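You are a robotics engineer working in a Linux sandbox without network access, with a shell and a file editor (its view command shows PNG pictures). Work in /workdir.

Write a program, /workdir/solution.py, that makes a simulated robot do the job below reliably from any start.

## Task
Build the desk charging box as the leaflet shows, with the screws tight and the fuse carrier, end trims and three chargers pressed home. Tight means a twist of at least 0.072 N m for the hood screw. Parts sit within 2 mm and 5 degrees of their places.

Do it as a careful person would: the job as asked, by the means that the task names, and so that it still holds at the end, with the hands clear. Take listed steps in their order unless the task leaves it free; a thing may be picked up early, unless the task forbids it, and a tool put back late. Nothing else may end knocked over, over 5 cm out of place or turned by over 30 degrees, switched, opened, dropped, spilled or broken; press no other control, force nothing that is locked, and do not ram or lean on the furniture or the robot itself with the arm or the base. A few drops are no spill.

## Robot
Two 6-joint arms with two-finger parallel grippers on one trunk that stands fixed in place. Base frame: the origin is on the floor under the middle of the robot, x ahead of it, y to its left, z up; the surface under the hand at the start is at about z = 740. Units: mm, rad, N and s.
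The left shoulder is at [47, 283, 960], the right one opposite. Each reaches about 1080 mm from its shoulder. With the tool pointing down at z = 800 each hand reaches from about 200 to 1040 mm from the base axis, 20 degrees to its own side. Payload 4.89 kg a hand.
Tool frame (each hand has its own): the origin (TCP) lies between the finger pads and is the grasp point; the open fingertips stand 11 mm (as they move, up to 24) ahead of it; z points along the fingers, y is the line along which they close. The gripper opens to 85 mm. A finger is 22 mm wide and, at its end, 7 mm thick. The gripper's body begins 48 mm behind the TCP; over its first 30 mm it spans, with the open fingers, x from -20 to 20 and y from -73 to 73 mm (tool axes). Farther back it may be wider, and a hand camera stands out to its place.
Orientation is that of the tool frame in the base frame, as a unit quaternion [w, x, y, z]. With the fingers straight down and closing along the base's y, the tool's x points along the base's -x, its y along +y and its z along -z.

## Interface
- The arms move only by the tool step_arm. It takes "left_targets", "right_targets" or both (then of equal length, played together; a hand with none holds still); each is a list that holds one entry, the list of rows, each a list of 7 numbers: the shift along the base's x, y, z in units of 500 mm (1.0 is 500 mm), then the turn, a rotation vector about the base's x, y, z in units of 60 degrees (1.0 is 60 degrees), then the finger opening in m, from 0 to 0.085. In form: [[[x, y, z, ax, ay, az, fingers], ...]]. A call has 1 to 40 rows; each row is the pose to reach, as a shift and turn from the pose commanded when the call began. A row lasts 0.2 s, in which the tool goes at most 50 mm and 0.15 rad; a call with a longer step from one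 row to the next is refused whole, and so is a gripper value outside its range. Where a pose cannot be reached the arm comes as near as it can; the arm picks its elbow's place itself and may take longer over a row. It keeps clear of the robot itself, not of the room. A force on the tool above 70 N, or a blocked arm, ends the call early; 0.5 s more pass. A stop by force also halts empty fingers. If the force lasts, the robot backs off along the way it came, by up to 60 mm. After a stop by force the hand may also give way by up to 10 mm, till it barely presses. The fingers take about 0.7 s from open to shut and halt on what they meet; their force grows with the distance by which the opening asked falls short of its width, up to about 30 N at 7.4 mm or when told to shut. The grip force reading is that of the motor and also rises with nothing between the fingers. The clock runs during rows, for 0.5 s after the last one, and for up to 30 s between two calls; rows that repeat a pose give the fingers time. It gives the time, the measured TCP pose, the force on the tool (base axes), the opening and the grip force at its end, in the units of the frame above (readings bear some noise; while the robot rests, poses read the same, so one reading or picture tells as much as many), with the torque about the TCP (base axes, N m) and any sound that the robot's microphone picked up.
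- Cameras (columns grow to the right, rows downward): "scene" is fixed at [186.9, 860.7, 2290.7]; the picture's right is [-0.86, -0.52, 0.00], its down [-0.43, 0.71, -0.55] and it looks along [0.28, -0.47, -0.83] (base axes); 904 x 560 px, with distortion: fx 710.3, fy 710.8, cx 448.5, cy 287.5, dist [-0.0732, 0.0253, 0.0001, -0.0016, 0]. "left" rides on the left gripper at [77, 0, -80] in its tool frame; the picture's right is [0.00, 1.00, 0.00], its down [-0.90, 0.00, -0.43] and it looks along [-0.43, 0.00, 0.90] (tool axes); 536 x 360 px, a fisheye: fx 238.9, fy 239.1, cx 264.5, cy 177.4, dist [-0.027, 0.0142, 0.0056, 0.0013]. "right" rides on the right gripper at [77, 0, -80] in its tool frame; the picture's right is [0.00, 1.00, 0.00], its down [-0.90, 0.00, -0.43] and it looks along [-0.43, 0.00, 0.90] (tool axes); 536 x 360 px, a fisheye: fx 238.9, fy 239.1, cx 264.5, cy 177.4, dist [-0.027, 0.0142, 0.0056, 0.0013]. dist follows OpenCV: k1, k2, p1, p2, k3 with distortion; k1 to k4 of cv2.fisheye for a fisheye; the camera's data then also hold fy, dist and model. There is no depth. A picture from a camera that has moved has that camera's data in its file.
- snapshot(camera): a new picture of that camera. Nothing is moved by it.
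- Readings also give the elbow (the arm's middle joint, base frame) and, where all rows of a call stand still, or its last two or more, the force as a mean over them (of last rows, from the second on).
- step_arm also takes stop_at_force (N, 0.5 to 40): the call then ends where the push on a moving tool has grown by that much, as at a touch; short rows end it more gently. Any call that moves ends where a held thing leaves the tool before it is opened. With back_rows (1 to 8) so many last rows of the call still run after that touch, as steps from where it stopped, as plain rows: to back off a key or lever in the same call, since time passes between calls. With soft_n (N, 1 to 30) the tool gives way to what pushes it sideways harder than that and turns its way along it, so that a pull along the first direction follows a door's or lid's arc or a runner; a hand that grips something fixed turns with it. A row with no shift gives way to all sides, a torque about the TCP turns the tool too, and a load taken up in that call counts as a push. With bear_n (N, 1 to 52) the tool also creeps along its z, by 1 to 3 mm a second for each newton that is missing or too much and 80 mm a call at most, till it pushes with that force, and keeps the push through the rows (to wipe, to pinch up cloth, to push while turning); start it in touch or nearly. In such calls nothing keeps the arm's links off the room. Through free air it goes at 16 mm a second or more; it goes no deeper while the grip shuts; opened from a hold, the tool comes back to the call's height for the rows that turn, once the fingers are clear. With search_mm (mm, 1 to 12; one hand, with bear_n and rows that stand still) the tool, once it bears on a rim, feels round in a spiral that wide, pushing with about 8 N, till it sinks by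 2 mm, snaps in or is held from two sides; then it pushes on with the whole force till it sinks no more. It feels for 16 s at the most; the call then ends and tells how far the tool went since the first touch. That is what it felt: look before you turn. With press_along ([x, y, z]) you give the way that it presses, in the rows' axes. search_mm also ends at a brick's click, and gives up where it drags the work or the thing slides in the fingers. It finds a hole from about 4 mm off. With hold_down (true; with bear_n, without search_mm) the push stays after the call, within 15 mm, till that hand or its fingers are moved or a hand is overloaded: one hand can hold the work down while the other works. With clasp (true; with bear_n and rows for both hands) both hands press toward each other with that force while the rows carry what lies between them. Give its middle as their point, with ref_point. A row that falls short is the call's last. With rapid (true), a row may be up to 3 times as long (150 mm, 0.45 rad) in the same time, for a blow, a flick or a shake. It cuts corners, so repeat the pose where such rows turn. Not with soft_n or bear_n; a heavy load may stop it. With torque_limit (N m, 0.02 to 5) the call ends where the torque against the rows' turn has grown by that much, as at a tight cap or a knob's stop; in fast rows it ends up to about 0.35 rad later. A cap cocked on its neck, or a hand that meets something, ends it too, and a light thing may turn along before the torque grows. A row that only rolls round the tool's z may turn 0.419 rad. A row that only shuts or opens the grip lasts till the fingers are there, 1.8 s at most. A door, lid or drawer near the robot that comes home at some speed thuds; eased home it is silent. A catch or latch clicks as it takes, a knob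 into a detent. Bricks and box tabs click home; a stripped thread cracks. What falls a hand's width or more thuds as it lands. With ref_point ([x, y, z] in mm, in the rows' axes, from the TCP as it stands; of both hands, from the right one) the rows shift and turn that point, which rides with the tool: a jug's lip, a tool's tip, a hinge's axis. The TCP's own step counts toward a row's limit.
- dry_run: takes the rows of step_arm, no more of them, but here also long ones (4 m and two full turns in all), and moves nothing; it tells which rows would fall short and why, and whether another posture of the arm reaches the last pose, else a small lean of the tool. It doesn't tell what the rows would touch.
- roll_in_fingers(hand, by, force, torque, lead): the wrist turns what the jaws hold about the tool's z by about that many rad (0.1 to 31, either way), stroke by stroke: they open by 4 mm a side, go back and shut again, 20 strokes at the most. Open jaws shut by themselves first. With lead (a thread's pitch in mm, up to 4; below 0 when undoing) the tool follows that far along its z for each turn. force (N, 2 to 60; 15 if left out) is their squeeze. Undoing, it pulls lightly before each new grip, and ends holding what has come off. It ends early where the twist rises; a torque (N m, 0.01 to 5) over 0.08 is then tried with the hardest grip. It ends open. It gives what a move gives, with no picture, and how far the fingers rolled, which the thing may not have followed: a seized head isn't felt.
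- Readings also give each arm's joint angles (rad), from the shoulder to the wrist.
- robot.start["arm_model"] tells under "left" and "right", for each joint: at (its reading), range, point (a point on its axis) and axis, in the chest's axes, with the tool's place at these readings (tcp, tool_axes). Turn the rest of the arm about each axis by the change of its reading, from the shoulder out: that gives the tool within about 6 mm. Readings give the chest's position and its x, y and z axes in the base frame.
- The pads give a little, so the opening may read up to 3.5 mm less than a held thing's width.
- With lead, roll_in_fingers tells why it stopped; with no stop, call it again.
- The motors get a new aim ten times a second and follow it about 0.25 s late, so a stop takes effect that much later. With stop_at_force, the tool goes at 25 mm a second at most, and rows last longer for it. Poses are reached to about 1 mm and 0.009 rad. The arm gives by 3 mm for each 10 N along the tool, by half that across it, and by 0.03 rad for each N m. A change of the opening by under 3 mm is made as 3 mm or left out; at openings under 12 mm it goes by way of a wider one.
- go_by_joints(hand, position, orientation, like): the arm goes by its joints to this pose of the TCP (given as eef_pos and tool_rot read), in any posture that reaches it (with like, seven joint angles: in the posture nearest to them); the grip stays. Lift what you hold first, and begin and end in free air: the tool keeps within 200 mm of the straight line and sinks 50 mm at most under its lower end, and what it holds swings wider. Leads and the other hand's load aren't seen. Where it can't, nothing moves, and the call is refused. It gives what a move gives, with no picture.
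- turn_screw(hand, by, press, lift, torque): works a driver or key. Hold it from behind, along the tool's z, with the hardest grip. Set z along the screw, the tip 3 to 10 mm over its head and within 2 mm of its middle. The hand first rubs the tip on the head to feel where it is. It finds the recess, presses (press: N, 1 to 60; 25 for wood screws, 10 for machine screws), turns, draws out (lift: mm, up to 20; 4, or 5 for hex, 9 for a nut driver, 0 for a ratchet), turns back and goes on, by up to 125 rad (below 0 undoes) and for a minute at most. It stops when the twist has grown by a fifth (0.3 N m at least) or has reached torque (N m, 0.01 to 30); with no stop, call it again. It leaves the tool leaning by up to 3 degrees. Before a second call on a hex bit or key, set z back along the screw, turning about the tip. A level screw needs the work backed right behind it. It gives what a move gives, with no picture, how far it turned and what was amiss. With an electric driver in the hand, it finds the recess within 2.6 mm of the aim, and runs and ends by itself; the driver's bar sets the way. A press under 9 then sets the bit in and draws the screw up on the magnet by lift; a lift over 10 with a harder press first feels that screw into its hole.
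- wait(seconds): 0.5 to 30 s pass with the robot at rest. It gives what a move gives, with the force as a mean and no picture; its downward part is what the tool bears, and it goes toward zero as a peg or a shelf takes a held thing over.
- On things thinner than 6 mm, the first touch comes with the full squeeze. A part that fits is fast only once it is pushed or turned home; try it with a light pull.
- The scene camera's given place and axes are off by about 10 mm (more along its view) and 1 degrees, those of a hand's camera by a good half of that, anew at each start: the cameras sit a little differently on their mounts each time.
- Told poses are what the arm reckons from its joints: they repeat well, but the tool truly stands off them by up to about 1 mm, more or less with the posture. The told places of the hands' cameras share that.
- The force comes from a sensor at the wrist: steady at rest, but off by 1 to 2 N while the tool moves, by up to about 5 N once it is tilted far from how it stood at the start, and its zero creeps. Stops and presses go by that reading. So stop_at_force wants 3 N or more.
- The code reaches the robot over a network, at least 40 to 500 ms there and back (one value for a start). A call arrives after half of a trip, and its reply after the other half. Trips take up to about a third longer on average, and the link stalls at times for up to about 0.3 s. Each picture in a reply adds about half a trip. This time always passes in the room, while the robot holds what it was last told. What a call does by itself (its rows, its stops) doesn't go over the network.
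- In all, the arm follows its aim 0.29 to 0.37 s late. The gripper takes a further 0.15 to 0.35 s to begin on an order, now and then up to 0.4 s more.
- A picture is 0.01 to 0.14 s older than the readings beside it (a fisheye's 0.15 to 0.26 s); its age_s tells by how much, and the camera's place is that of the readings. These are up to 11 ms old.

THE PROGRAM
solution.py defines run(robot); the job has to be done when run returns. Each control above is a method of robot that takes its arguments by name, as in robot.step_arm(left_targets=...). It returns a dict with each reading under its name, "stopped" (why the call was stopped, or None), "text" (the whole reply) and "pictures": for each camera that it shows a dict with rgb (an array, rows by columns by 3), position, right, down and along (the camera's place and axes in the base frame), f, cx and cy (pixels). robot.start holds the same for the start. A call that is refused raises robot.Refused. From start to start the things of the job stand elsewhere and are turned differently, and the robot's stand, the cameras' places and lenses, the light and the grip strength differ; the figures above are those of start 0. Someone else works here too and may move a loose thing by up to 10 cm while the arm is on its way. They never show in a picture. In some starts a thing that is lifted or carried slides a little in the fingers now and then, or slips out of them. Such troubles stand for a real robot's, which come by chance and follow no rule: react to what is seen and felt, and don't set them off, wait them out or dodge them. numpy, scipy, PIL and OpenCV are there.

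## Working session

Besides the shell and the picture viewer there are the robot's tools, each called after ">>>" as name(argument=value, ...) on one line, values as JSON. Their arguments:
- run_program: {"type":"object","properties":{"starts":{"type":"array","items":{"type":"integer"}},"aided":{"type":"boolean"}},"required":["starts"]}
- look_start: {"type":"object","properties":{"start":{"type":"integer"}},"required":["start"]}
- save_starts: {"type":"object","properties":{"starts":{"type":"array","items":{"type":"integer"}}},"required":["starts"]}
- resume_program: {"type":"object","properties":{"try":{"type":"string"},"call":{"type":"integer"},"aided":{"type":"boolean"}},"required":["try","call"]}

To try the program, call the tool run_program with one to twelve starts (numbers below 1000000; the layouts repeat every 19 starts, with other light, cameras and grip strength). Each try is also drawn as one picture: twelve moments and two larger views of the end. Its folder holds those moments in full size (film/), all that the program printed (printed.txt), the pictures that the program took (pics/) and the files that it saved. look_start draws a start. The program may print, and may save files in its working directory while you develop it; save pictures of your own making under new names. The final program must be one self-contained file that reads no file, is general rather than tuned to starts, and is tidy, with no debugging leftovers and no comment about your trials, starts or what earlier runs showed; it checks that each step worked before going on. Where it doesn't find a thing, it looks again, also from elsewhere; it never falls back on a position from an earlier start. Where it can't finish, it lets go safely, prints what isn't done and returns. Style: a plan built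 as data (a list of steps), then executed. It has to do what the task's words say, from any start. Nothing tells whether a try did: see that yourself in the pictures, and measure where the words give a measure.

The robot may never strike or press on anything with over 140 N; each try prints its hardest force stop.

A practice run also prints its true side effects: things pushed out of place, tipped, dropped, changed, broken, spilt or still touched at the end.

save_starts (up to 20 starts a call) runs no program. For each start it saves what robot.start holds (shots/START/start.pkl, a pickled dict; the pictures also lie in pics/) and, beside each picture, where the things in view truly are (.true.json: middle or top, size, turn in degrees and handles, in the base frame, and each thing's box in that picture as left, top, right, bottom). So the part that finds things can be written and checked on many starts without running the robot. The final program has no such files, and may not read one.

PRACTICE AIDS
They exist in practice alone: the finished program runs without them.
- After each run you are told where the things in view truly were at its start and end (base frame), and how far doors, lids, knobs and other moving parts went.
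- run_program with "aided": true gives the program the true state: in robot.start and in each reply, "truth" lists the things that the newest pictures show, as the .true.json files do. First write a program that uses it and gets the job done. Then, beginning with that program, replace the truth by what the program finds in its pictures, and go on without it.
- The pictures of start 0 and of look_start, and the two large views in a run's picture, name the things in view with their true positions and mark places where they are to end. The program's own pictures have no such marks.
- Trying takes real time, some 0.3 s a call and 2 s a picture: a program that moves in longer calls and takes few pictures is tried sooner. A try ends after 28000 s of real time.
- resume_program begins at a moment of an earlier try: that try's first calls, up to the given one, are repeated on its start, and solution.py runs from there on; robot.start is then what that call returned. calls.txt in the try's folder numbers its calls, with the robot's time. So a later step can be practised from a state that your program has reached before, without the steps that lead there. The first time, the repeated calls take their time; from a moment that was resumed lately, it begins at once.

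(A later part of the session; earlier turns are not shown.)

```bash
cd /workdir; cat src/d_camera.py src/e_fit.py src/f_screws.py
```

```text
# ---------------------------------------------------------------- hand cameras

MOUNT = shift(77, 0, -80) @ turn(Y, -25.47) @ turn(Z, 90)

# Straight pieces of one open finger's outline in the tool frame; the other finger mirrors them.
FINGER_OUTLINE = np.array([
    ((-10.47, -42.52, 8.56), (-10.98, -42.70, -25.15)), ((6.09, -42.75, 11.10), (-7.25, -42.64, 10.74)),
    ((6.85, -56.18, -24.09), (6.61, -56.26, -10.51)), ((11.64, -71.70, -60.52), (11.57, -74.27, -41.25)),
    ((6.93, -67.37, -33.45), (6.55, -61.84, -31.09)), ((-11.57, -61.55, -43.37), (-12.17, -60.54, -53.89)),
    ((16.73, -35.98, -59.97), (16.34, -40.77, -54.45)), ((9.68, -14.77, -48.42), (9.55, -8.23, -48.36)),
    ((9.72, -6.63, -48.79), (9.63, -2.34, -49.91)), ((11.74, -73.31, -37.34), (11.68, -71.34, -35.29)),
    ((11.67, -69.12, -34.50), (11.72, -65.51, -35.17)), ((11.70, -56.06, -32.46), (11.84, -54.21, -29.66)),
    ((-11.05, -43.12, -26.33), (-10.74, -45.39, -26.49)), ((6.81, -56.18, -1.98), (7.11, -54.70, 2.39))])


def sample(image, pixels):
    pixels = np.asarray(pixels, np.float32)
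    count = pixels.size // 2
    padded = np.resize(pixels.reshape(-1, 2), (count // 1024 + 1, 1024, 2))
    values = cv2.remap(image, padded, None, cv2.INTER_LINEAR, borderMode=cv2.BORDER_REPLICATE)
    return values.reshape(-1, *image.shape[2:])[:count].reshape(*pixels.shape[:-1], *image.shape[2:])


class Lens:
    """The fisheye model."""

    def __init__(self, picture):
        self.focal = np.array([picture["f"], picture["fy"]])
        self.centre = np.array([picture["cx"], picture["cy"]])
        self.terms = np.array(picture["dist"], float)
        self.size = np.array(picture["rgb"].shape[1::-1])

    def _stretch(self, angle):
        square = angle * angle
        k = self.terms
        return 1 + square * (k[0] + square * (k[1] + square * (k[2] + square * k[3])))

    def project(self, points):
        radius = np.hypot(points[..., 0], points[..., 1]) + 1e-9
        angle = np.arctan2(radius, points[..., 2])
        return points[..., :2] * (angle * self._stretch(angle) / radius)[..., None] * self.focal + self.centre

    def rays(self, pixels):
        plane = (np.asarray(pixels, float) - self.centre) / self.focal
        radius = np.hypot(plane[..., 0], plane[..., 1]) + 1e-9
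        angle = radius
        for _ in range(6):
            angle = radius / self._stretch(angle)
        return np.concatenate([plane * (np.sin(angle) / radius)[..., None], np.cos(angle)[..., None]], -1)

    def covers(self, pixels, margin=3):
        inside = ((pixels > margin) & (pixels < self.size - 1 - margin)).all(-1)
        return inside & (np.linalg.norm(pixels - self.centre, axis=-1) < self.centre[0] - margin)

    def line(self, points, alongs):
        """Pixels of edge points, the edge's unit normals there, and the pixels that 1 mm of it covers."""
        pixels = self.project(points)
        step = (self.project(points + 0.1 * alongs) - pixels) * 10
        length = np.linalg.norm(step, axis=-1) + 1e-9
        return pixels, np.stack([step[..., 1], -step[..., 0]], -1) / length[..., None], length

    def slope(self, points, normals):
        """How the pixel moves along each normal when the point moves."""
        pixels = self.project(points)
        return np.stack([((self.project(points + 0.01 * axis) - pixels) * normals).sum(-1) * 100
                         for axis in np.eye(3)], -1)


def profiles(image, pixels, normals, reach):
    """The picture's values and their slope along short lines across edges, in steps of half a pixel."""
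    offsets = np.arange(-reach - 2, reach + 2.1, 0.5)
    line = pixels[:, None] + normals[:, None] * offsets[:, None]
    beside = normals[:, None, ::-1] * (1.0, -1.0)
    values = (sample(image, line - beside) + sample(image, line) + sample(image, line + beside)) / 3
    slope = ndimage.gaussian_filter1d(values, 1.3, axis=1, order=1, truncate=3) * 2
    return offsets[3:-3], values[:, 3:-3], slope[:, 3:-3]


def peaks(offsets, strength):
    """Sub-pixel places of the local maxima in each row, with their heights (0 where there is none)."""
    before, here, after = strength[:, :-2], strength[:, 1:-1], strength[:, 2:]
    fine = np.clip((before - after) / (2 * (before - 2 * here + after) - 1e-9), -0.5, 0.5)
    return offsets[1:-1] + 0.5 * fine, np.where((here >= before) & (here > after), here, 0)


def find_mount(pictures):
    """The camera's true pose in the tool frame, from the outline of the open fingers."""
    lens = Lens(pictures[0])
    grey = np.max([picture["rgb"].mean(2) for picture in pictures], axis=0).astype(np.float32)
    counts = np.maximum(2, np.linalg.norm(np.diff(FINGER_OUTLINE, axis=1)[:, 0], axis=1) / 1.5).astype(int)
    points = np.concatenate([np.linspace(a, b, n) for (a, b), n in zip(FINGER_OUTLINE, counts)])
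    alongs = np.repeat(unit(FINGER_OUTLINE[:, 1] - FINGER_OUTLINE[:, 0]), counts, axis=0)
    points, alongs = np.r_[points, points * (1, -1, 1)], np.r_[alongs, alongs * (-1, 1, -1)]
    points, alongs = carry(inverse(MOUNT), points), alongs @ MOUNT[:3, :3]
    slopes = np.dstack(np.gradient(cv2.GaussianBlur(grey, (0, 0), 2.5))[::-1])
    trials = grid(np.arange(-18, 18.1, 1.5), np.arange(-18, 18.1, 1.5), np.arange(-24, 24.1, 2)).reshape(-1, 3)
    pixels = lens.project(points[::3] - trials[:, None])
    normals = lens.line(points[::3], alongs[::3])[1]
    votes = np.clip((sample(slopes, pixels) * normals).sum(2), -8, 8) * lens.covers(pixels)
    error, swell = shift(*trials[votes.sum(1).argmax()]), 0.0
    for reach in (6, 5, 4, 3, 2, 2, 2, 2):
        seen = carry(inverse(error), points)
        pixels, normals, _ = lens.line(seen, alongs @ error[:3, :3])
        offsets, _, slope = profiles(grey, pixels, normals, reach)
        places, heights = peaks(offsets, slope)
        miss = places[np.arange(len(places)), heights.argmax(1)] - swell
        weight = (heights.max(1) > 4) * lens.covers(pixels) / (1 + (miss * 5 / reach) ** 2)
        pull = lens.slope(seen, normals)
        rows = np.c_[-pull, -np.cross(seen, pull), np.ones(len(pull))]
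        stiffness = np.diag([0, 0, 0, 100, 100, 100, 0.1])
        state = np.r_[np.zeros(3), rotation_vector(error), swell]
        step = np.linalg.solve(rows.T @ (rows * weight[:, None]) + stiffness + 1e-6 * np.eye(7),
                               rows.T @ (weight * miss) - stiffness @ state)
        error, swell = error @ twist(step), swell + step[6]
    if np.mean(weight > 0.4) < 0.45:
        raise Trouble("the fingers' outline is not clear in the hand camera")
    return MOUNT @ error


# ---------------------------------------------------------------- fitting shapes to pictures

# Ranges of log(red / green), log(green / blue) and brightness, with the table's grey as the unit.
COLOURS = {
    "black": ((-0.09, 0.22), (-0.11, 0.35), (0.0, 0.55)),
    "hole": ((-2.0, 2.0), (-2.0, 2.0), (0.0, 0.55)),
    "blue": ((-1.5, -0.12), (-1.2, -0.30), (0.25, 2.5)),
    "green": ((-1.5, -0.10), (0.35, 1.2), (0.3, 2.5)),
    "brown": ((0.30, 0.60), (0.12, 0.60), (0.3, 1.05)),
    "orange": ((0.52, 1.6), (0.36, 2.0), (0.3, 2.5)),
    "red": ((0.55, 2.0), (-0.15, 0.2), (0.3, 2.5)),
    "grey": ((-0.03, 0.14), (-0.06, 0.19), (0.45, 1.25)),
    "white": ((-0.02, 0.11), (-0.02, 0.15), (0.65, 3.0)),
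    "steel": ((-0.05, 0.35), (-0.06, 0.2), (0.35, 2.0)),
    "brass": ((0.12, 0.6), (0.55, 2.5), (0.15, 2.5)),
    "wood": ((0.12, 0.25), (0.22, 0.45), (0.4, 1.5)),
}


def likeness(colours, name):
    """From 0 to 1, how well each colour fits the named one."""
    logs = np.log(colours + 0.04)
    features = logs[..., 0] - logs[..., 1], logs[..., 1] - logs[..., 2], colours.max(-1)
    excess = sum((np.maximum(0, np.maximum(low - value, value - high)) / soft) ** 2
                 for value, (low, high), soft in zip(features, COLOURS[name], (0.06, 0.07, 0.13)))
    return np.exp(-excess)


class View:
    """One picture of a hand camera, with where it was taken from and what of the robot stood in it."""

    def __init__(self, picture, tool, mount, white, screens):
        self.lens = Lens(picture)
        self.tool = tool
        self.camera = tool @ mount
        self.eye = self.camera[:3, 3]
        self.into = inverse(self.camera)
        self.image = picture["rgb"].astype(np.float32)
        self.white = np.asarray(white, np.float32)
        self.screens = screens

    def project(self, points):
        return self.lens.project(carry(self.into, points))

    def rays(self, pixels):
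        return self.lens.rays(pixels) @ self.camera[:3, :3].T

    def sees(self, points, others=None):
        seen = self.lens.covers(self.project(points))
        for boxes in (self.screens, others):
            if boxes is not None:
                seen[seen] = ~boxes.hide(self.eye, points[seen])
        return seen

    def colours(self, points):
        """Colours at these points, scaled so that the table reads (1, 1, 1)."""
        return sample(self.image, self.project(points)) / self.white


class Edges:
    """The edge points of a placed shape that one view shows, in the shape's frame."""

    def __init__(self, shape, place, view, others=None, stride=1):
        eye = carry(inverse(place), view.eye)
        points, alongs, outs, radii, marks = (
            values[::stride] for values in (shape.points, shape.alongs, shape.outs, shape.radii, shape.marks))
        lifted = points + 0.25 * outs
        seen = marks > 0
        if radii.any():
            core = points - outs * (radii * np.sqrt(2))[:, None]
            sideways = unit(np.cross(alongs, core - eye))
            facing = (sideways * outs).sum(1)
            points = core + sideways * (np.sign(facing) * radii)[:, None]
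            seen &= (radii == 0) | (abs(facing) > 0.7)
        seen[seen] = view.sees(carry(place, lifted[seen]), others)
        seen[seen] = ~shape.boxes.hide(eye, lifted[seen])
        self.view, self.points = view, points[seen]
        relative = view.into @ place
        self.pixels, self.normals, length = view.lens.line(carry(relative, self.points), alongs[seen] @ relative[:3, :3].T)
        self.weight = np.minimum(1, length * shape.spacing * stride / 2) * marks[seen]

    def match(self, reach):
        """Finds the picture's edges nearby: their offsets in pixels and how clear they are."""
        offsets, values, slope = profiles(self.view.image, self.pixels, self.normals, reach)
        self.places, heights = peaks(offsets, np.linalg.norm(slope, axis=2))
        contrast = heights / (1.2 + 0.012 * values[:, 1:-1].mean(2))
        self.quality = contrast ** 2 / (contrast ** 2 + 4)
        return self


def matched_edges(shape, place, views, others, reach, stride=1):
    every = [Edges(shape, place, view, others, stride) for view in views]
    return [edges.match(reach) for edges in every if len(edges.points) > 2]


FREE = (20, 20, 20, 0.5, 0.5, 0.5)
LYING = (20, 20, 0.02, 1e-4, 1e-4, 0.5)


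def refine(shape, place, views, others=None, slack=FREE, axes=None, reaches=(5, 3, 2, 1.5), stride=1):
    """Moves the shape onto the pictures' edges. slack tells how freely, along and about the given axes."""
    first = place
    axes = np.eye(3) if axes is None else axes[:3, :3]
    stiffness = np.diag(1 / np.square(slack)) * 2
    for reach in reaches:
        data = matched_edges(shape, place, views, others, reach, stride)
        if not data:
            break
        for spread in (0.6 * reach, 0.4 * reach, 0.3 * reach):
            pivot = pose(axes, carry(place, shape.middle))
            drift = inverse(pivot) @ place @ inverse(first) @ pivot
            system, target = stiffness.copy(), -stiffness @ np.r_[drift[:3, 3], rotation_vector(drift)]
            for edges in data:
                view, normals, weight = edges.view, edges.normals, edges.weight
                points = carry(place, edges.points)
                seen = carry(view.into, points)
                misses = edges.places - ((view.lens.project(seen) - edges.pixels) * normals).sum(1)[:, None]
                trust = edges.quality / (1 + (misses / spread) ** 2) ** 2
                best = (np.arange(len(trust)), trust.argmax(1))
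                pull = view.lens.slope(seen, normals) @ view.into[:3, :3] @ axes
                rows = np.c_[pull, np.cross((points - pivot[:3, 3]) @ axes, pull)]
                system += rows.T @ (rows * (weight * trust[best])[:, None])
                target += rows.T @ (weight * trust[best] * misses[best])
            place = pivot @ twist(np.linalg.solve(system, target)) @ inverse(pivot) @ place
    return place


def edge_support(shape, place, views, others=None):
    """The share of the shape's visible edges that the pictures show, and how much edge was in sight."""
    found = total = 0.0
    for edges in matched_edges(shape, place, views, others, 2):
        found += edges.weight @ (edges.quality * np.exp(-(edges.places / 1.2) ** 2)).max(1)
        total += edges.weight.sum()
    return found / (total + 5), total


def facing_skin(shape, place, view, others=None):
    eye = carry(inverse(place), view.eye)
    lifted = shape.skin + 0.25 * shape.normals
    seen = (unit(eye - shape.skin) * shape.normals).sum(1) > 0.2
    seen[seen] = view.sees(carry(place, lifted[seen]), others)
    seen[seen] = ~shape.boxes.hide(eye, lifted[seen])
    return np.flatnonzero(seen)


def colour_support(shape, place, views, others=None):
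    """How well the pictures show the shape's colours on its faces; small patches count for more than their size."""
    sums, counts = np.zeros((2, len(shape.colours)))
    for view in views:
        seen = facing_skin(shape, place, view, others)
        colours = view.colours(carry(place, shape.skin[seen]))
        for index, name in enumerate(shape.colours):
            chosen = shape.tints[seen] == index
            sums[index] += likeness(colours[chosen], name).sum()
            counts[index] += chosen.sum()
    weights = np.sqrt(counts)
    return weights @ (sums / np.maximum(counts, 1)) / (weights.sum() + 0.2)


def support(shape, place, views, others=None):
    return edge_support(shape, place, views, others)[0] * colour_support(shape, place, views, others) ** 0.7


def sphere_points(count):
    height = (np.arange(count) + 0.5) / count
    angle = np.arange(count) * np.pi * (3 - np.sqrt(5))
    return np.stack([np.sqrt(1 - height ** 2) * np.cos(angle), np.sqrt(1 - height ** 2) * np.sin(angle), height], 1)


CUBE_TURNS = Rotation.create_group("O").as_matrix()


class Patch:
    """The piece of a picture round a point, with its edges sorted by direction."""

    def __init__(self, view, point, radius, colours):
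        self.view = view
        scale = view.lens.focal[0] / np.linalg.norm(point - view.eye)
        middle, half = view.project(point), min(200, 1.25 * (radius + 14) * scale + 4)
        self.corner = np.clip(np.round(middle - half), 0, view.lens.size - 8).astype(int)
        far = np.clip(np.round(middle + half), self.corner + 8, view.lens.size).astype(int)
        image = cv2.GaussianBlur(view.image[self.corner[1]:far[1], self.corner[0]:far[0]], (0, 0), 0.8)
        self.likeness = [likeness(image / view.white, name) for name in colours]
        down, right = np.gradient(image, axis=(0, 1))
        xx, xy, yy = (cv2.GaussianBlur((a * b).sum(2), (0, 0), 1.0) for a, b in ((right, right), (right, down), (down, down)))
        self.angle = np.arctan2(2 * xy, xx - yy) / 2
        contrast = np.hypot(2 * xy, xx - yy) / (1.5 + 0.015 * image.mean(2)) ** 2
        self.strength = contrast / (contrast + 4) * (np.hypot(2 * xy, xx - yy) / (xx + yy + 1e-6)) ** 4
        self.blur = max(1.0, 1.3 * scale)

    def planes(self, point, radius, colour):
        """For edge pixels on or beside the colour: the normal of the plane through eye and edge, and a weight."""
        beside = cv2.dilate(cv2.blur(self.likeness[colour], (3, 3)), np.ones((5, 5)))
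        row, column = np.nonzero(self.strength * beside > 0.15)
        pixels, angle = np.c_[column, row] + self.corner, self.angle[row, column]
        rays = self.view.rays(pixels)
        normals = unit(np.cross(rays, self.view.rays(pixels + np.c_[-np.sin(angle), np.cos(angle)])))
        depth = np.linalg.norm(point - self.view.eye)
        aside = np.linalg.norm(np.cross(rays, point - self.view.eye), axis=1)
        weights = (self.strength * beside)[row, column] * np.exp(-(aside / (radius + 3)) ** 6)
        return normals, weights * self.view.sees(self.view.eye + depth * rays)

    def edge_maps(self):
        bins = np.arange(8) * np.pi / 8
        maps = [self.strength * np.maximum(np.cos(2 * (self.angle - b)), 0) ** 3 for b in bins]
        size = 2 * int(self.blur / 1.5) + 1
        return np.stack([cv2.GaussianBlur(cv2.dilate(m.astype(np.float32), np.ones((size, size))), (0, 0), self.blur / 1.5)
                         for m in maps])

    def look_up(self, maps, layers, pixels):
        spot = np.clip(np.round(pixels - self.corner).astype(int), 0, np.array(maps.shape[:0:-1]) - 1)
        return maps[layers, spot[..., 1], spot[..., 0]]


def box_frames(normals, weights, count):
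    """The likeliest sets of three square directions for edges that lie in the given planes."""
    normals, weights = normals[weights > 0.05], weights[weights > 0.05]
    stride = len(weights) // 1500 + 1
    normals, weights = normals[::stride].astype(np.float32), weights[::stride].astype(np.float32)

    def votes(directions):
        return np.exp(-(directions.astype(np.float32) @ normals.T / 0.06) ** 2)

    def polish(frame):
        for _ in range(6):
            along = normals @ frame
            axis = abs(along).argmin(1)
            miss = along[np.arange(len(axis)), axis]
            rows, trust = np.cross(frame.T[axis], normals), weights * np.exp(-(miss / 0.08) ** 2)
            step = np.linalg.solve(rows.T @ (rows * trust[:, None]) + 0.3 * np.eye(3), -rows.T @ (trust * miss))
            frame = Rotation.from_rotvec(step).as_matrix() @ frame
        return frame, votes(frame.T).max(0) @ weights

    directions = sphere_points(2500)
    tally = votes(directions) @ weights
    firsts = [Z]
    while len(firsts) < 7:
        firsts.append(directions[tally.argmax()])
        tally[abs(directions @ firsts[-1]) > np.cos(0.2)] = 0
    found = []
    for first in firsts:
        u = unit(np.cross(first, (0.6, 0.7, 0.1)))
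        angles = np.radians(np.arange(0, 180, 2))[:, None]
        circle = np.cos(angles) * u + np.sin(angles) * np.cross(first, u)
        seen = votes(circle)
        tally = np.maximum(np.maximum(seen[:45], seen[45:]), votes(first[None])) @ weights
        for _ in range(2):
            best = tally.argmax()
            frame = np.column_stack([circle[best], circle[best + 45], first])
            found.append((frame, np.inf) if first is Z else polish(frame))
            tally[np.arange(best - 6, best + 7) % 45] = 0
    frames = []
    for frame, _ in sorted(found, key=lambda item: -item[1]):
        if all(abs(frame.T @ other).max(1).min() < np.cos(0.1) for other in frames):
            frames.append(frame)
    return frames[:count]


def search(shape, point, views, others=None):
    """Finds a compact shape in any attitude near a point. Gives its support and its pose."""
    views = [view for view in views if view.lens.covers(view.project(point), 10)]
    patches = [Patch(view, point, shape.radius, shape.colours) for view in views]
    if not patches:
        return 0.0, shift(*point)
    main = np.bincount(shape.tints).argmax()
    normals, weights = map(np.concatenate, zip(*[p.planes(point, shape.radius, main) for p in patches]))
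    offsets = grid(*[np.arange(-12, 12.1, 3)] * 3).reshape(-1, 3)
    offsets = offsets[np.linalg.norm(offsets, axis=1) < 13.5]
    prepared = [(p, p.edge_maps(), np.stack(p.likeness), p.view.project(point + offsets) - p.view.project(point))
                for p in patches]
    turns = []
    for cube in CUBE_TURNS:
        if not any(np.allclose(cube @ twin[:3, :3], other) for twin in shape.twins for other in turns):
            turns.append(cube)
    trials = []
    for frame, cube in itertools.product(box_frames(normals, weights, 6), turns):
        place = pose(frame @ cube, point) @ shift(*-shape.middle)
        lines, length, tints, area = 0.0, 5.0, 0.0, 1.0
        for p, edge_maps, colour_maps, moves in prepared:
            edges = Edges(shape, place, p.view, others, 3)
            layers = np.round(np.arctan2(*edges.normals.T[::-1]) * 8 / np.pi).astype(int) % 8
            lines = lines + p.look_up(edge_maps, layers, edges.pixels + moves[:, None]) @ edges.weight
            skin = facing_skin(shape, place, p.view, others)[::3]
            pixels = p.view.project(carry(place, shape.skin[skin]))
            tints = tints + p.look_up(colour_maps, shape.tints[skin], pixels + moves[:, None]).sum(1)
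            length, area = length + edges.weight.sum(), area + len(skin)
        score = lines / length * tints / area
        trials.append((score.max(), moved(place, offsets[score.argmax()])))
    trials.sort(key=lambda trial: -trial[0])
    places = [refine(shape, place, views, others, reaches=(5, 3), stride=2) for _, place in trials[:8]]
    best = max(places, key=lambda place: support(shape, place, views, others))
    return best_attitude(shape, refine(shape, best, views, others, reaches=(3, 2)), turns, views, others)


def best_attitude(shape, place, turns, views, others):
    """Tries the shape the other ways round in the same spot, and keeps the way that fits best."""
    ways = [place @ pose(cube, shape.middle - cube @ shape.middle) for cube in turns]
    ways = [refine(shape, way, views, others, reaches=(4,), stride=2) for way in ways]
    ways = sorted(ways, key=lambda way: -support(shape, way, views, others))[:3]
    ways = [refine(shape, way, views, others, reaches=(3, 2, 1.5)) for way in [place, *ways]]
    return max(((support(shape, way, views, others), way) for way in ways), key=lambda pair: pair[0])


# ---------------------------------------------------------------- seeing screws

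# A screw's outline as a cluster of balls: x, y, z and radius.
BEADS = np.array([(0, 0, z, 2.05) for z in np.linspace(2.05, 12, 8)]
                 + [(2.15 * np.cos(a), 2.15 * np.sin(a), 14.1, 2.3) for a in np.arange(10) * np.pi / 5])
LYING_TILT = 78.0


def yellow_spots(view, corner, far, scale):
    """From 0 to 1, how much yellower than its surroundings each pixel of a window is. scale is in pixels per mm."""
    colours = cv2.GaussianBlur(view.image[corner[1]:far[1], corner[0]:far[0]], (0, 0), 0.5) / view.white + 0.08
    yellow = np.log(colours[..., :2].mean(2) / colours[..., 2])
    disc = cv2.getStructuringElement(cv2.MORPH_ELLIPSE, (2 * int(6 * scale) + 3,) * 2)
    ground = np.clip(cv2.morphologyEx(cv2.blur(yellow, (3, 3)), cv2.MORPH_OPEN, disc), 0, 0.5) + 0.04
    return np.clip((yellow - ground) / (0.72 - 0.6 * ground), 0, 1)


class Glint:
    """The brass that one view shows round a point."""

    def __init__(self, view, point, radius, others):
        depth = np.linalg.norm(point - view.eye)
        self.eye, self.scale = view.eye, view.lens.focal[0] / depth
        middle, half = view.project(point), 1.25 * (radius + 8) * self.scale
        corner = np.clip(np.round(middle - half), 0, view.lens.size - 8).astype(int)
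        far = np.clip(np.round(middle + half), corner + 8, view.lens.size).astype(int)
        stride = int(self.scale / 2.2) + 1
        brass = yellow_spots(view, corner, far, self.scale).T[::stride, ::stride].ravel()
        rays = view.rays(grid(range(corner[0], far[0], stride), range(corner[1], far[1], stride)).reshape(-1, 2))
        near = np.linalg.norm(np.cross(rays, point - view.eye), axis=1) < radius
        self.rays, self.brass, self.area = rays[near], brass[near], (stride / self.scale) ** 2
        self.view, self.others = view, others

    def mask(self, place):
        """Leaves out the pixels in which something stands before the screw."""
        ends = carry(place, [(0, 0, 0), (0, 0, 16)]) - self.eye
        axis = ends[1] - ends[0]
        across = axis - self.rays * (self.rays @ axis)[:, None]
        share = np.clip(-(across @ ends[0]) / ((across ** 2).sum(1) + 1e-6), 0.15, 1)
        depth = ((ends[0] + share[:, None] * axis) * self.rays).sum(1) - 2.5
        self.open = self.view.sees(self.eye + self.rays * depth[:, None], self.others)

    def cover(self, place, blur):
        beads = carry(place, BEADS[:, :3]) - self.eye
        aside = np.sqrt(np.maximum((beads ** 2).sum(1) - (self.rays[self.open] @ beads.T) ** 2, 0))
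        return 0.5 + 0.5 * np.tanh((BEADS[:, 3] - aside).max(1) / (blur + 0.9 / self.scale))


def glints(point, radius, views, others):
    return [Glint(view, point, radius, others) for view in views if view.lens.covers(view.project(point), 8)]


def fit_screw(place, seen, slack, axes=None, blurs=(1.2, 0.5, 0.1)):
    """Moves a screw's outline onto the brass seen. Gives the overlap, from 0 to 1, and the pose."""
    if not seen:
        return 0.0, place
    pivot = pose(np.eye(3) if axes is None else axes[:3, :3], carry(place, (0, 0, 10)))
    slack, state = np.array(slack, float), np.zeros(6)

    def placed(six):
        return pivot @ twist(six) @ inverse(pivot) @ place

    def misfit(six, blur):
        return np.concatenate([(g.cover(placed(six), blur) - g.brass[g.open]) * 3 * np.sqrt(g.area) for g in seen]
                              + [six / slack])

    for blur in blurs:
        for glint in seen:
            glint.mask(placed(state))
        for _ in range(4):
            here = misfit(state, blur)
            steps = np.diag([0.05, 0.05, 0.05, 0.005, 0.005, 0.005])
            rows = np.column_stack([(misfit(state + step, blur) - here) / step.sum() for step in steps])
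            change = np.linalg.lstsq(rows, -here, rcond=None)[0]
            state = state + change / max(1.0, np.linalg.norm(change[:3]) / 2, np.linalg.norm(change[3:]) / 0.3)
    covers = [(g.cover(placed(state), 0.1), g.brass[g.open], g.area) for g in seen]
    both = sum(area * cover @ brass for cover, brass, area in covers)
    return 2 * both / (sum(area * (cover @ cover + brass @ brass) for cover, brass, area in covers) + 6), placed(state)


def search_screw(point, views, others):
    """Finds a screw near a point, however it lies or stands."""
    seen = glints(point, 15, views, others)
    attitudes = [np.eye(4), turn(X, 180), *[turn(Z, yaw) @ turn(Y, LYING_TILT) for yaw in range(0, 360, 60)]]
    trials = [fit_screw(shift(*point) @ attitude @ shift(z=-10), seen, (8, 8, 4, 0.5, 0.5, 1), blurs=(1.5, 0.6))
              for attitude in attitudes]
    place = max(trials, key=lambda trial: trial[0])[1]
    return fit_screw(place, glints(carry(place, (0, 0, 8)), 12, views, others), (8, 8, 8, 1, 1, 1), blurs=(0.4, 0.1))
```

```bash
cd /workdir; cat src/g_arm.py src/h_grasps.py src/i_cell.py
```

```text
# ---------------------------------------------------------------- arms

UPPER_ARM, FOREARM, WRIST_ASIDE, WRIST_AHEAD, TOOL_LENGTH = 425.0, 392.0, 127.0, 100.0, 242.0
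OPEN = 85.0


class Arm:
    """One arm: its readings, its kinematics and the rows that move it."""

    def __init__(self, robot, name):
        self.robot, self.name = robot, name
        self.sign = -1 if name == "left" else 1
        model = robot.start["arm_model"][name]
        self.base = np.array(robot.start["chest position"]) + model["point"][0]
        self.limits = np.delete(np.array(model["range"]), 2, axis=0) + (0.06, -0.06)
        self.limits[4] = 0.3, np.pi - 0.3
        self.asked = OPEN
        self.mount, self.white = MOUNT, np.full(3, 140.0)
        self.held = self.grip = self.width = None
        self.read(robot.start)

    def read(self, reply):
        w, x, y, z = reply[self.name + "_tool_rot"]
        self.tool = pose(Rotation.from_quat([x, y, z, w]).as_matrix(), reply[self.name + "_eef_pos"])
        self.opening = float(reply[self.name + "_gripper_width"])
        self.force = np.array(reply[self.name + "_wrist_force"], float)
        self.joints = np.delete(np.array(reply[self.name + "_joint angles"], float), 2)
        return reply

    def solve(self, tool):
        """Joint angles for a tool pose, elbow up; None where it is out of reach."""
        along = tool[:3, 2]
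        wrist = tool[:3, 3] - TOOL_LENGTH * along - self.base
        radius = np.hypot(*wrist[:2])
        if radius < 2 * WRIST_ASIDE:
            return None
        azimuth = np.arctan2(wrist[1], wrist[0]) - np.arcsin(self.sign * WRIST_ASIDE / radius)
        ahead, aside = np.array([[np.cos(azimuth), np.sin(azimuth), 0], [-np.sin(azimuth), np.cos(azimuth), 0]])
        link = unit(np.cross(along, aside))
        out, up = (wrist - WRIST_AHEAD * link) @ ahead, (wrist - WRIST_AHEAD * link)[2]
        bend = (out ** 2 + up ** 2 - UPPER_ARM ** 2 - FOREARM ** 2) / (2 * UPPER_ARM * FOREARM)
        if abs(bend) > 1:
            return None
        elbow = np.arccos(bend)
        lift = np.arctan2(out, up) - np.arctan2(FOREARM * np.sin(elbow), UPPER_ARM + FOREARM * bend)
        joints = np.array([self.sign * azimuth, lift, elbow, lift + elbow - np.arctan2(-link[2], link @ ahead),
                           np.arccos(np.clip(self.sign * along @ aside, -1, 1)),
                           self.sign * np.arctan2(link @ tool[:3, 1], -link @ tool[:3, 0])])
        return joints if ((joints >= self.limits[:, 0]) & (joints <= self.limits[:, 1])).all() else None

    def _frames(self, joints):
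        swing, lift, elbow, pitch, yaw, roll = joints
        plane = pose(None, self.base) @ turn(Z, np.degrees(self.sign * swing))
        upper = plane @ turn(Y, np.degrees(lift))
        fore = upper @ shift(z=UPPER_ARM) @ turn(Y, np.degrees(elbow))
        wrist = fore @ shift(z=FOREARM) @ turn(Y, -np.degrees(pitch))
        flange = wrist @ shift(WRIST_AHEAD, self.sign * WRIST_ASIDE) @ turn(X, self.sign * (90 - np.degrees(yaw))) @ DOWN
        return upper, fore, wrist, flange @ turn(Z, self.sign * np.degrees(roll)) @ shift(z=TOOL_LENGTH)

    def forward(self, joints):
        return self._frames(joints)[-1]

    def links(self, joints):
        """Boxes round upper arm, forearm and wrist."""
        upper, fore, wrist, tool = self._frames(joints)
        s = self.sign
        return Boxes.union([
            Boxes.spanning([(-55, 55, s * 80, s * 200, -60, UPPER_ARM + 60)]).at(upper),
            Boxes.spanning([(-42, 42, -45, 45, -55, FOREARM)]).at(fore),
            Boxes.spanning([(-40, 40, -s * 60, s * 85, -40, 40), (-58, 60, s * 87, s * 167, -40, 40)]).at(wrist),
            Boxes.spanning([(-38, 38, -38, 38, -TOOL_LENGTH - 58, -150)]).at(tool)])

    def load(self):
        """What the hand holds, in the tool frame."""
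        return Boxes() if self.held is None else self.held.shape.bulk.at(inverse(self.grip))

    def body(self):
        return Boxes.union([self.links(self.joints), hand_boxes(self.opening).at(self.tool), self.load().at(self.tool)])

    def line(self, start, end, pace=40.0):
        distance, angle = gap(start, end)
        count = int(max(distance / pace, angle / 7.5)) + 1
        return [between(start, end, (k + 1) / count) for k in range(count)]

    def sweep(self, start, end):
        """Joint angles on the straight way between two postures, one for each row."""
        fine = [self.forward(joints) for joints in np.linspace(start, end, 7)]
        steps = np.array([gap(a, b) for a, b in zip(fine, fine[1:])])
        count = int(6 * (steps / (43, 7.8)).max()) + 1
        return list(np.linspace(start, end, count + 1)[1:])

    def send(self, poses, **options):
        """Plays poses as rows. Gives why it stopped, or None."""
        for first in range(0, len(poses), 20):
            rows = [[*(p[:3, 3] - self.tool[:3, 3]) / 500, *rotation_vector(p @ inverse(self.tool)) / (np.pi / 3),
                     self.asked / 1000] for p in poses[first:first + 20]]
            reply = self.read(self.robot.step_arm(**{self.name + "_targets": [np.array(rows).tolist()]}, **options))
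            if reply["stopped"]:
                return reply["stopped"]
            if first + 20 < len(poses) and gap(self.tool, poses[first + 19])[0] > 6:
                return "fell short"
        return None

    def slide(self, target, pace=40.0, **options):
        """A straight move."""
        return self.send(self.line(self.tool, target, pace) + [target], **options)

    def settle(self, target, within=0.3):
        for _ in range(2):
            distance, angle = gap(self.tool, target)
            if distance > within or angle > 0.25:
                self.slide(target)

    def fingers(self, opening):
        self.asked = float(np.clip(opening, 0, OPEN))
        self.send([self.tool] * 3)

    def rest(self):
        """The force on the tool at rest."""
        self.read(self.robot.wait(seconds=0.5))
        return self.force


# ---------------------------------------------------------------- grasps

# For each kind: the axis along which the fingers close, and the piece of the part that they may take.
MODULE_HOLDS = [(1, (-22.4, 22.4, -22.4, 22.4, 2, 36)), (0, (-22.4, 22.4, -22.4, 22.4, 20, 36))]
HOLDS = {
    "foot": [(1, (-60, 60, -34, 34, 0, 8))],
    "hood": [(1, (-30, 30, -29, 29, 0, 39))],
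    "fuse block": [(axis, (-19, 19, -22.5, 22.5, 0, 26)) for axis in (1, 0, 2)],
    "fuse carrier": [(axis, (-6, 6, -13, 13, 0, 29)) for axis in (0, 1, 2)],
    "switch": MODULE_HOLDS, "socket": MODULE_HOLDS, "usb": MODULE_HOLDS,
    "trim": [(axis, (-11, 11, -28, 28, 0, 12)) for axis in (0, 1, 2)],
    "charger": [(axis, (-21.5, 21.5, -22, 22, 20, 48)) for axis in (1, 0)],
    "driver": [(1, (-17, 17, -19, 19, 130, 222))],
    **{colour + " bar": [(axis, (-45, 45, -2.5, 2.5, 0, 10 if colour == "green" else 18)) for axis in (1, 2)]
       for colour in LANES},
}


@dataclass(eq=False)
class Grasp:
    tool: np.ndarray    # the tool's pose in the part's frame
    width: float
    cost: float

    @property
    def slant(self):
        """Degrees between the fingers and the part's own downward direction."""
        return 180 - tilt(self.tool)


def make_grasps(kind):
    shape, grasps = SHAPES[kind], []
    for axis, span in HOLDS[kind]:
        box = Boxes.spanning([span])
        middle, half = box.centres[0], box.halves[0]
        width, across = 2 * half[axis], np.eye(3)[axis]
        face = grid(*[[0] if k == axis else np.linspace(-0.95, 0.95, 20) * half[k] for k in range(3)]).reshape(-1, 3)
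        area = 4 * half.prod() / half[axis]
        body = Boxes.union([hand_boxes(width).only(np.arange(11) % 4 > 1), hand_boxes(width).only(np.arange(11) > 7)])
        for degrees in range(0, 360, 15):
            along = turn(across, degrees)[:3, :3] @ (X if axis == 2 else -Z)
            aside = np.cross(across, along)
            extent, breadth = abs(along) @ half, abs(aside) @ half
            offsets = (0,) if degrees % 45 else (0, -max(8, breadth - 11), max(8, breadth - 11))
            for depth, offset in itertools.product((4, 6, 9, 13, 18, 24, 32, 45), offsets):
                tip = depth - extent
                under = (abs(face @ aside - offset) < 11) & (face @ along < tip) & (face @ along > tip - 37)
                touch = under.mean() * area
                if depth > 2 * extent + 3 or touch < min(80, 0.2 * area) or (depth > 32 and extent < 30):
                    continue
                centre = middle + along * (tip - finger_reach(width)) + aside * offset
                cost = 8 / np.sqrt(touch) + abs(offset) / 30 + 0.3 * (degrees % 90 > 0) + 0.2 * (axis != HOLDS[kind][0][0])
                for side in SIDES:
                    tool = pose(np.column_stack([side * aside, side * across, along]), centre)
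                    if body.at(tool).clearance(shape.bulk, 5) > 1.5:
                        grasps.append(Grasp(tool, width, cost))
    return sorted(grasps, key=lambda grasp: grasp.cost)


@functools.cache
def grasps_of(kind):
    return make_grasps(kind)


def back(tool, distance):
    return tool @ shift(z=-distance)


def swept_hand(width, play, distance=45):
    """The room that a hand needs to come in opened by this much a side, and to close."""
    opening = min(OPEN, width + 2 * play)
    wide = hand_boxes(opening)
    wide = Boxes(wide.centres - (0, 0, distance / 2), wide.axes, wide.halves + (0, 0, distance / 2))
    return Boxes.union([wide, finger_boxes(width)])


# ---------------------------------------------------------------- the work place

@dataclass(eq=False)
class Thing:
    kind: str
    place: np.ndarray
    seat: np.ndarray = None     # its pose on the foot, once it is fitted
    views: list = field(default_factory=list)

    @property
    def shape(self):
        return SHAPES[self.kind]

    @property
    def centre(self):
        return carry(self.place, self.shape.middle)


class Cell:
    """Both arms, what is known of the things round them, and safe ways to move and to look."""

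    def __init__(self, robot):
        self.robot = robot
        self.left, self.right = self.arms = Arm(robot, "left"), Arm(robot, "right")
        self.things = []
        self.room = Boxes.spanning([(0, 2000, -1500, 1500, TABLE - 100, TABLE)])

    def other(self, arm):
        return self.right if arm is self.left else self.left

    def all(self, kind):
        return [thing for thing in self.things if thing.kind == kind]

    def one(self, kind):
        if not self.all(kind):
            raise Trouble(f"the {kind} was not found")
        return self.all(kind)[0]

    def lying(self, *without):
        return [thing for thing in self.things if thing not in (*without, self.left.held, self.right.held)]

    def obstacles(self, *without):
        return Boxes.union([self.room, *[t.shape.bulk.at(t.place) for t in self.lying(*without)]])

    def screens(self, *without):
        """What may hide a thing from a camera."""
        return Boxes.union([t.shape.boxes.at(t.place) for t in self.lying(*without)])

    def posture_fits(self, arm, tool, obstacles, margin=6.0):
        joints = arm.solve(tool)
        return joints is not None and arm.links(joints).clearance(obstacles, margin + 1) > margin

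    # ---- moving

    def home(self, arm):
        return shift(400, 420 if arm is self.left else -320, 1090) @ DOWN

    def raised(self, arm, tool, height):
        """The pose at this height, drawn in toward the shoulder as far as reach demands."""
        lifted = moved(tool, Z * max(0.0, height - tool[2, 3]))
        inward = unit((arm.base - tool[:3, 3]) * (1, 1, 0))
        for distance in range(0, 200, 20):
            joints = arm.solve(moved(lifted, distance * inward))
            if joints is not None:
                return joints
        return None

    def routes(self, arm, goal):
        yield []
        home = arm.solve(self.home(arm))
        for through_home, height in itertools.product((False, True), (850, 890, 940, 1000, 1070, 1140)):
            first, last = self.raised(arm, arm.tool, height), self.raised(arm, goal, height)
            if through_home:
                yield [first, home, last]
            else:
                yield from ([first], [last], [first, last])
        for distance, inward, height in itertools.product((0, 50), (0, 100, 200), (900, 1020, 1120)):
            first, last = (self.raised(arm, moved(back(tool, distance), -inward * X), height) for tool in (arm.tool, goal))
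            yield [arm.solve(back(arm.tool, distance)), first, last, arm.solve(back(goal, distance))]

    def route(self, arm, goal, margin):
        """Rows of a way to the goal that keeps clear of everything, or None."""
        start, end = arm.solve(arm.tool), arm.solve(goal)
        start = arm.joints if start is None else start
        if end is None:
            return None
        obstacles = Boxes.union([self.obstacles(), self.other(arm).body()])
        hand = Boxes.union([hand_boxes(arm.opening), arm.load()])
        if arm.held is None:
            hand = Boxes.union([hand, finger_boxes(arm.asked)])

        def room(joints):
            return Boxes.union([hand.at(arm.forward(joints)), arm.links(joints)]).clearance(obstacles, margin)

        ends = [(arm.forward(joints), room(joints) - 1.5) for joints in (start, end)]

        def is_clear(joints):
            tool = arm.forward(joints)
            return room(joints) >= min(margin, *[free + 0.12 * sum(gap(tool, at)) for at, free in ends])

        for vias in self.routes(arm, goal):
            if any(via is None for via in vias):
                continue
            stops = [start, *vias, end]
            legs = [arm.sweep(a, b) for a, b in zip(stops, stops[1:])]
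            rows = [start, *itertools.chain(*legs)]
            if all(is_clear(a + (b - a) * share) for share in (1, 0.33, 0.67) for a, b in zip(rows, rows[1:])):
                return [arm.forward(joints) for leg in legs for joints in (*leg, leg[-1])]
        return None

    def park(self, arm):
        if gap(arm.tool, self.home(arm))[0] > 20:
            self.go(arm, self.home(arm), alone=False)

    def go(self, arm, goal, alone=True):
        if alone:
            self.park(self.other(arm))
        for _ in range(3):
            rows = self.route(arm, goal, 20.0) or self.route(arm, goal, 7.0)
            if rows is None:
                raise Trouble(f"no clear way for the {arm.name} arm")
            stopped = arm.send([*arm.line(arm.tool, rows[0])[:-1], *rows])
            if stopped and "force" in stopped:
                raise Trouble(f"the {arm.name} arm met something on its way")
            if gap(arm.tool, goal)[0] < 4 and gap(arm.tool, goal)[1] < 2:
                return
        raise Trouble(f"the {arm.name} arm does not get to its goal")

    # ---- looking

    def picture(self, arm):
        picture = self.robot.snapshot(camera=arm.name)["pictures"][arm.name]
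        axes = Rotation.from_matrix(np.column_stack([picture[key] for key in ("right", "down", "along")])).as_matrix()
        tool = pose(axes @ MOUNT[:3, :3].T, arm.tool[:3, 3])
        other = self.other(arm)
        screens = Boxes.union([gripper_boxes(arm.opening).grown(0.7).at(tool),
                               hand_boxes(other.opening).grown(1.5).at(other.tool), other.links(other.joints)])
        view = View(picture, tool, arm.mount, arm.white, screens)
        view.arm, view.picture = arm, picture
        return view

    def outlooks(self, arm, point, distance, avoid=()):
        """Tool poses that show a point well from about this distance, the handiest first."""
        obstacles, screens = self.obstacles(), Boxes.union([self.room, self.screens()])
        screens = screens.only(screens.distances(point)[0] > 12)
        hand = Boxes.union([hand_boxes(max(arm.opening, arm.asked)), arm.load()])
        sight = arm.mount[:3, :3] @ unit((0, -0.16, 1))
        ring = point + 22 * np.array([X, Y, -X, -Y, 0 * Z])
        trials = []
        for yaw, pitch, stretch in itertools.product(range(0, 360, 30), (0, 15, -15, -30), (1, 1.3)):
            tool = turn(Z, yaw) @ turn(Y, pitch) @ DOWN
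            eye = point - tool[:3, :3] @ sight * distance * stretch
            tool[:3, 3] = eye - tool[:3, :3] @ arm.mount[:3, 3]
            joints = arm.solve(tool)
            if joints is None:
                continue
            apart = min([np.degrees(np.arccos(np.clip(unit(eye - point) @ unit(seen - point), -1, 1))) for seen in avoid] + [45])
            effort = abs(joints - arm.joints) @ (0.6, 0.3, 0.2, 0.3, 0.3, 0.25)
            cost = effort + (45 - apart) / 14 + 3 * (stretch - 1) + abs(pitch + 8) / 60 + 3 * screens.hide(eye, ring).mean()
            trials.append((cost, tool, joints))
        for cost, tool, joints in sorted(trials, key=lambda trial: trial[0]):
            if Boxes.union([hand.at(tool), arm.links(joints)]).clearance(obstacles, 15) > 12:
                yield cost, tool

    def watcher(self, point):
        """The free hand on the point's side."""
        free = [arm for arm in self.arms if arm.held is None] or list(self.arms)
        return min(free, key=lambda arm: np.linalg.norm(point - arm.base) - 60 * (gap(arm.tool, self.home(arm))[0] > 20))

    def look(self, point, distance=155.0, avoid=(), arm=None):
        arm = arm or self.watcher(point)
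        if arm.held is None:
            arm.asked = OPEN
        for _, tool in itertools.islice(self.outlooks(arm, np.asarray(point, float), distance, avoid), 6):
            self.park(self.other(arm))
            if self.route(arm, tool, 7.0):
                self.go(arm, tool)
                return self.picture(arm)
        raise Trouble("no place to look from")

    def look_round(self, point, count=2, distance=155.0, arm=None):
        arm, views = arm or self.watcher(point), []
        while len(views) < count:
            views.append(self.look(point, distance, [view.eye for view in views], arm))
        return views
```

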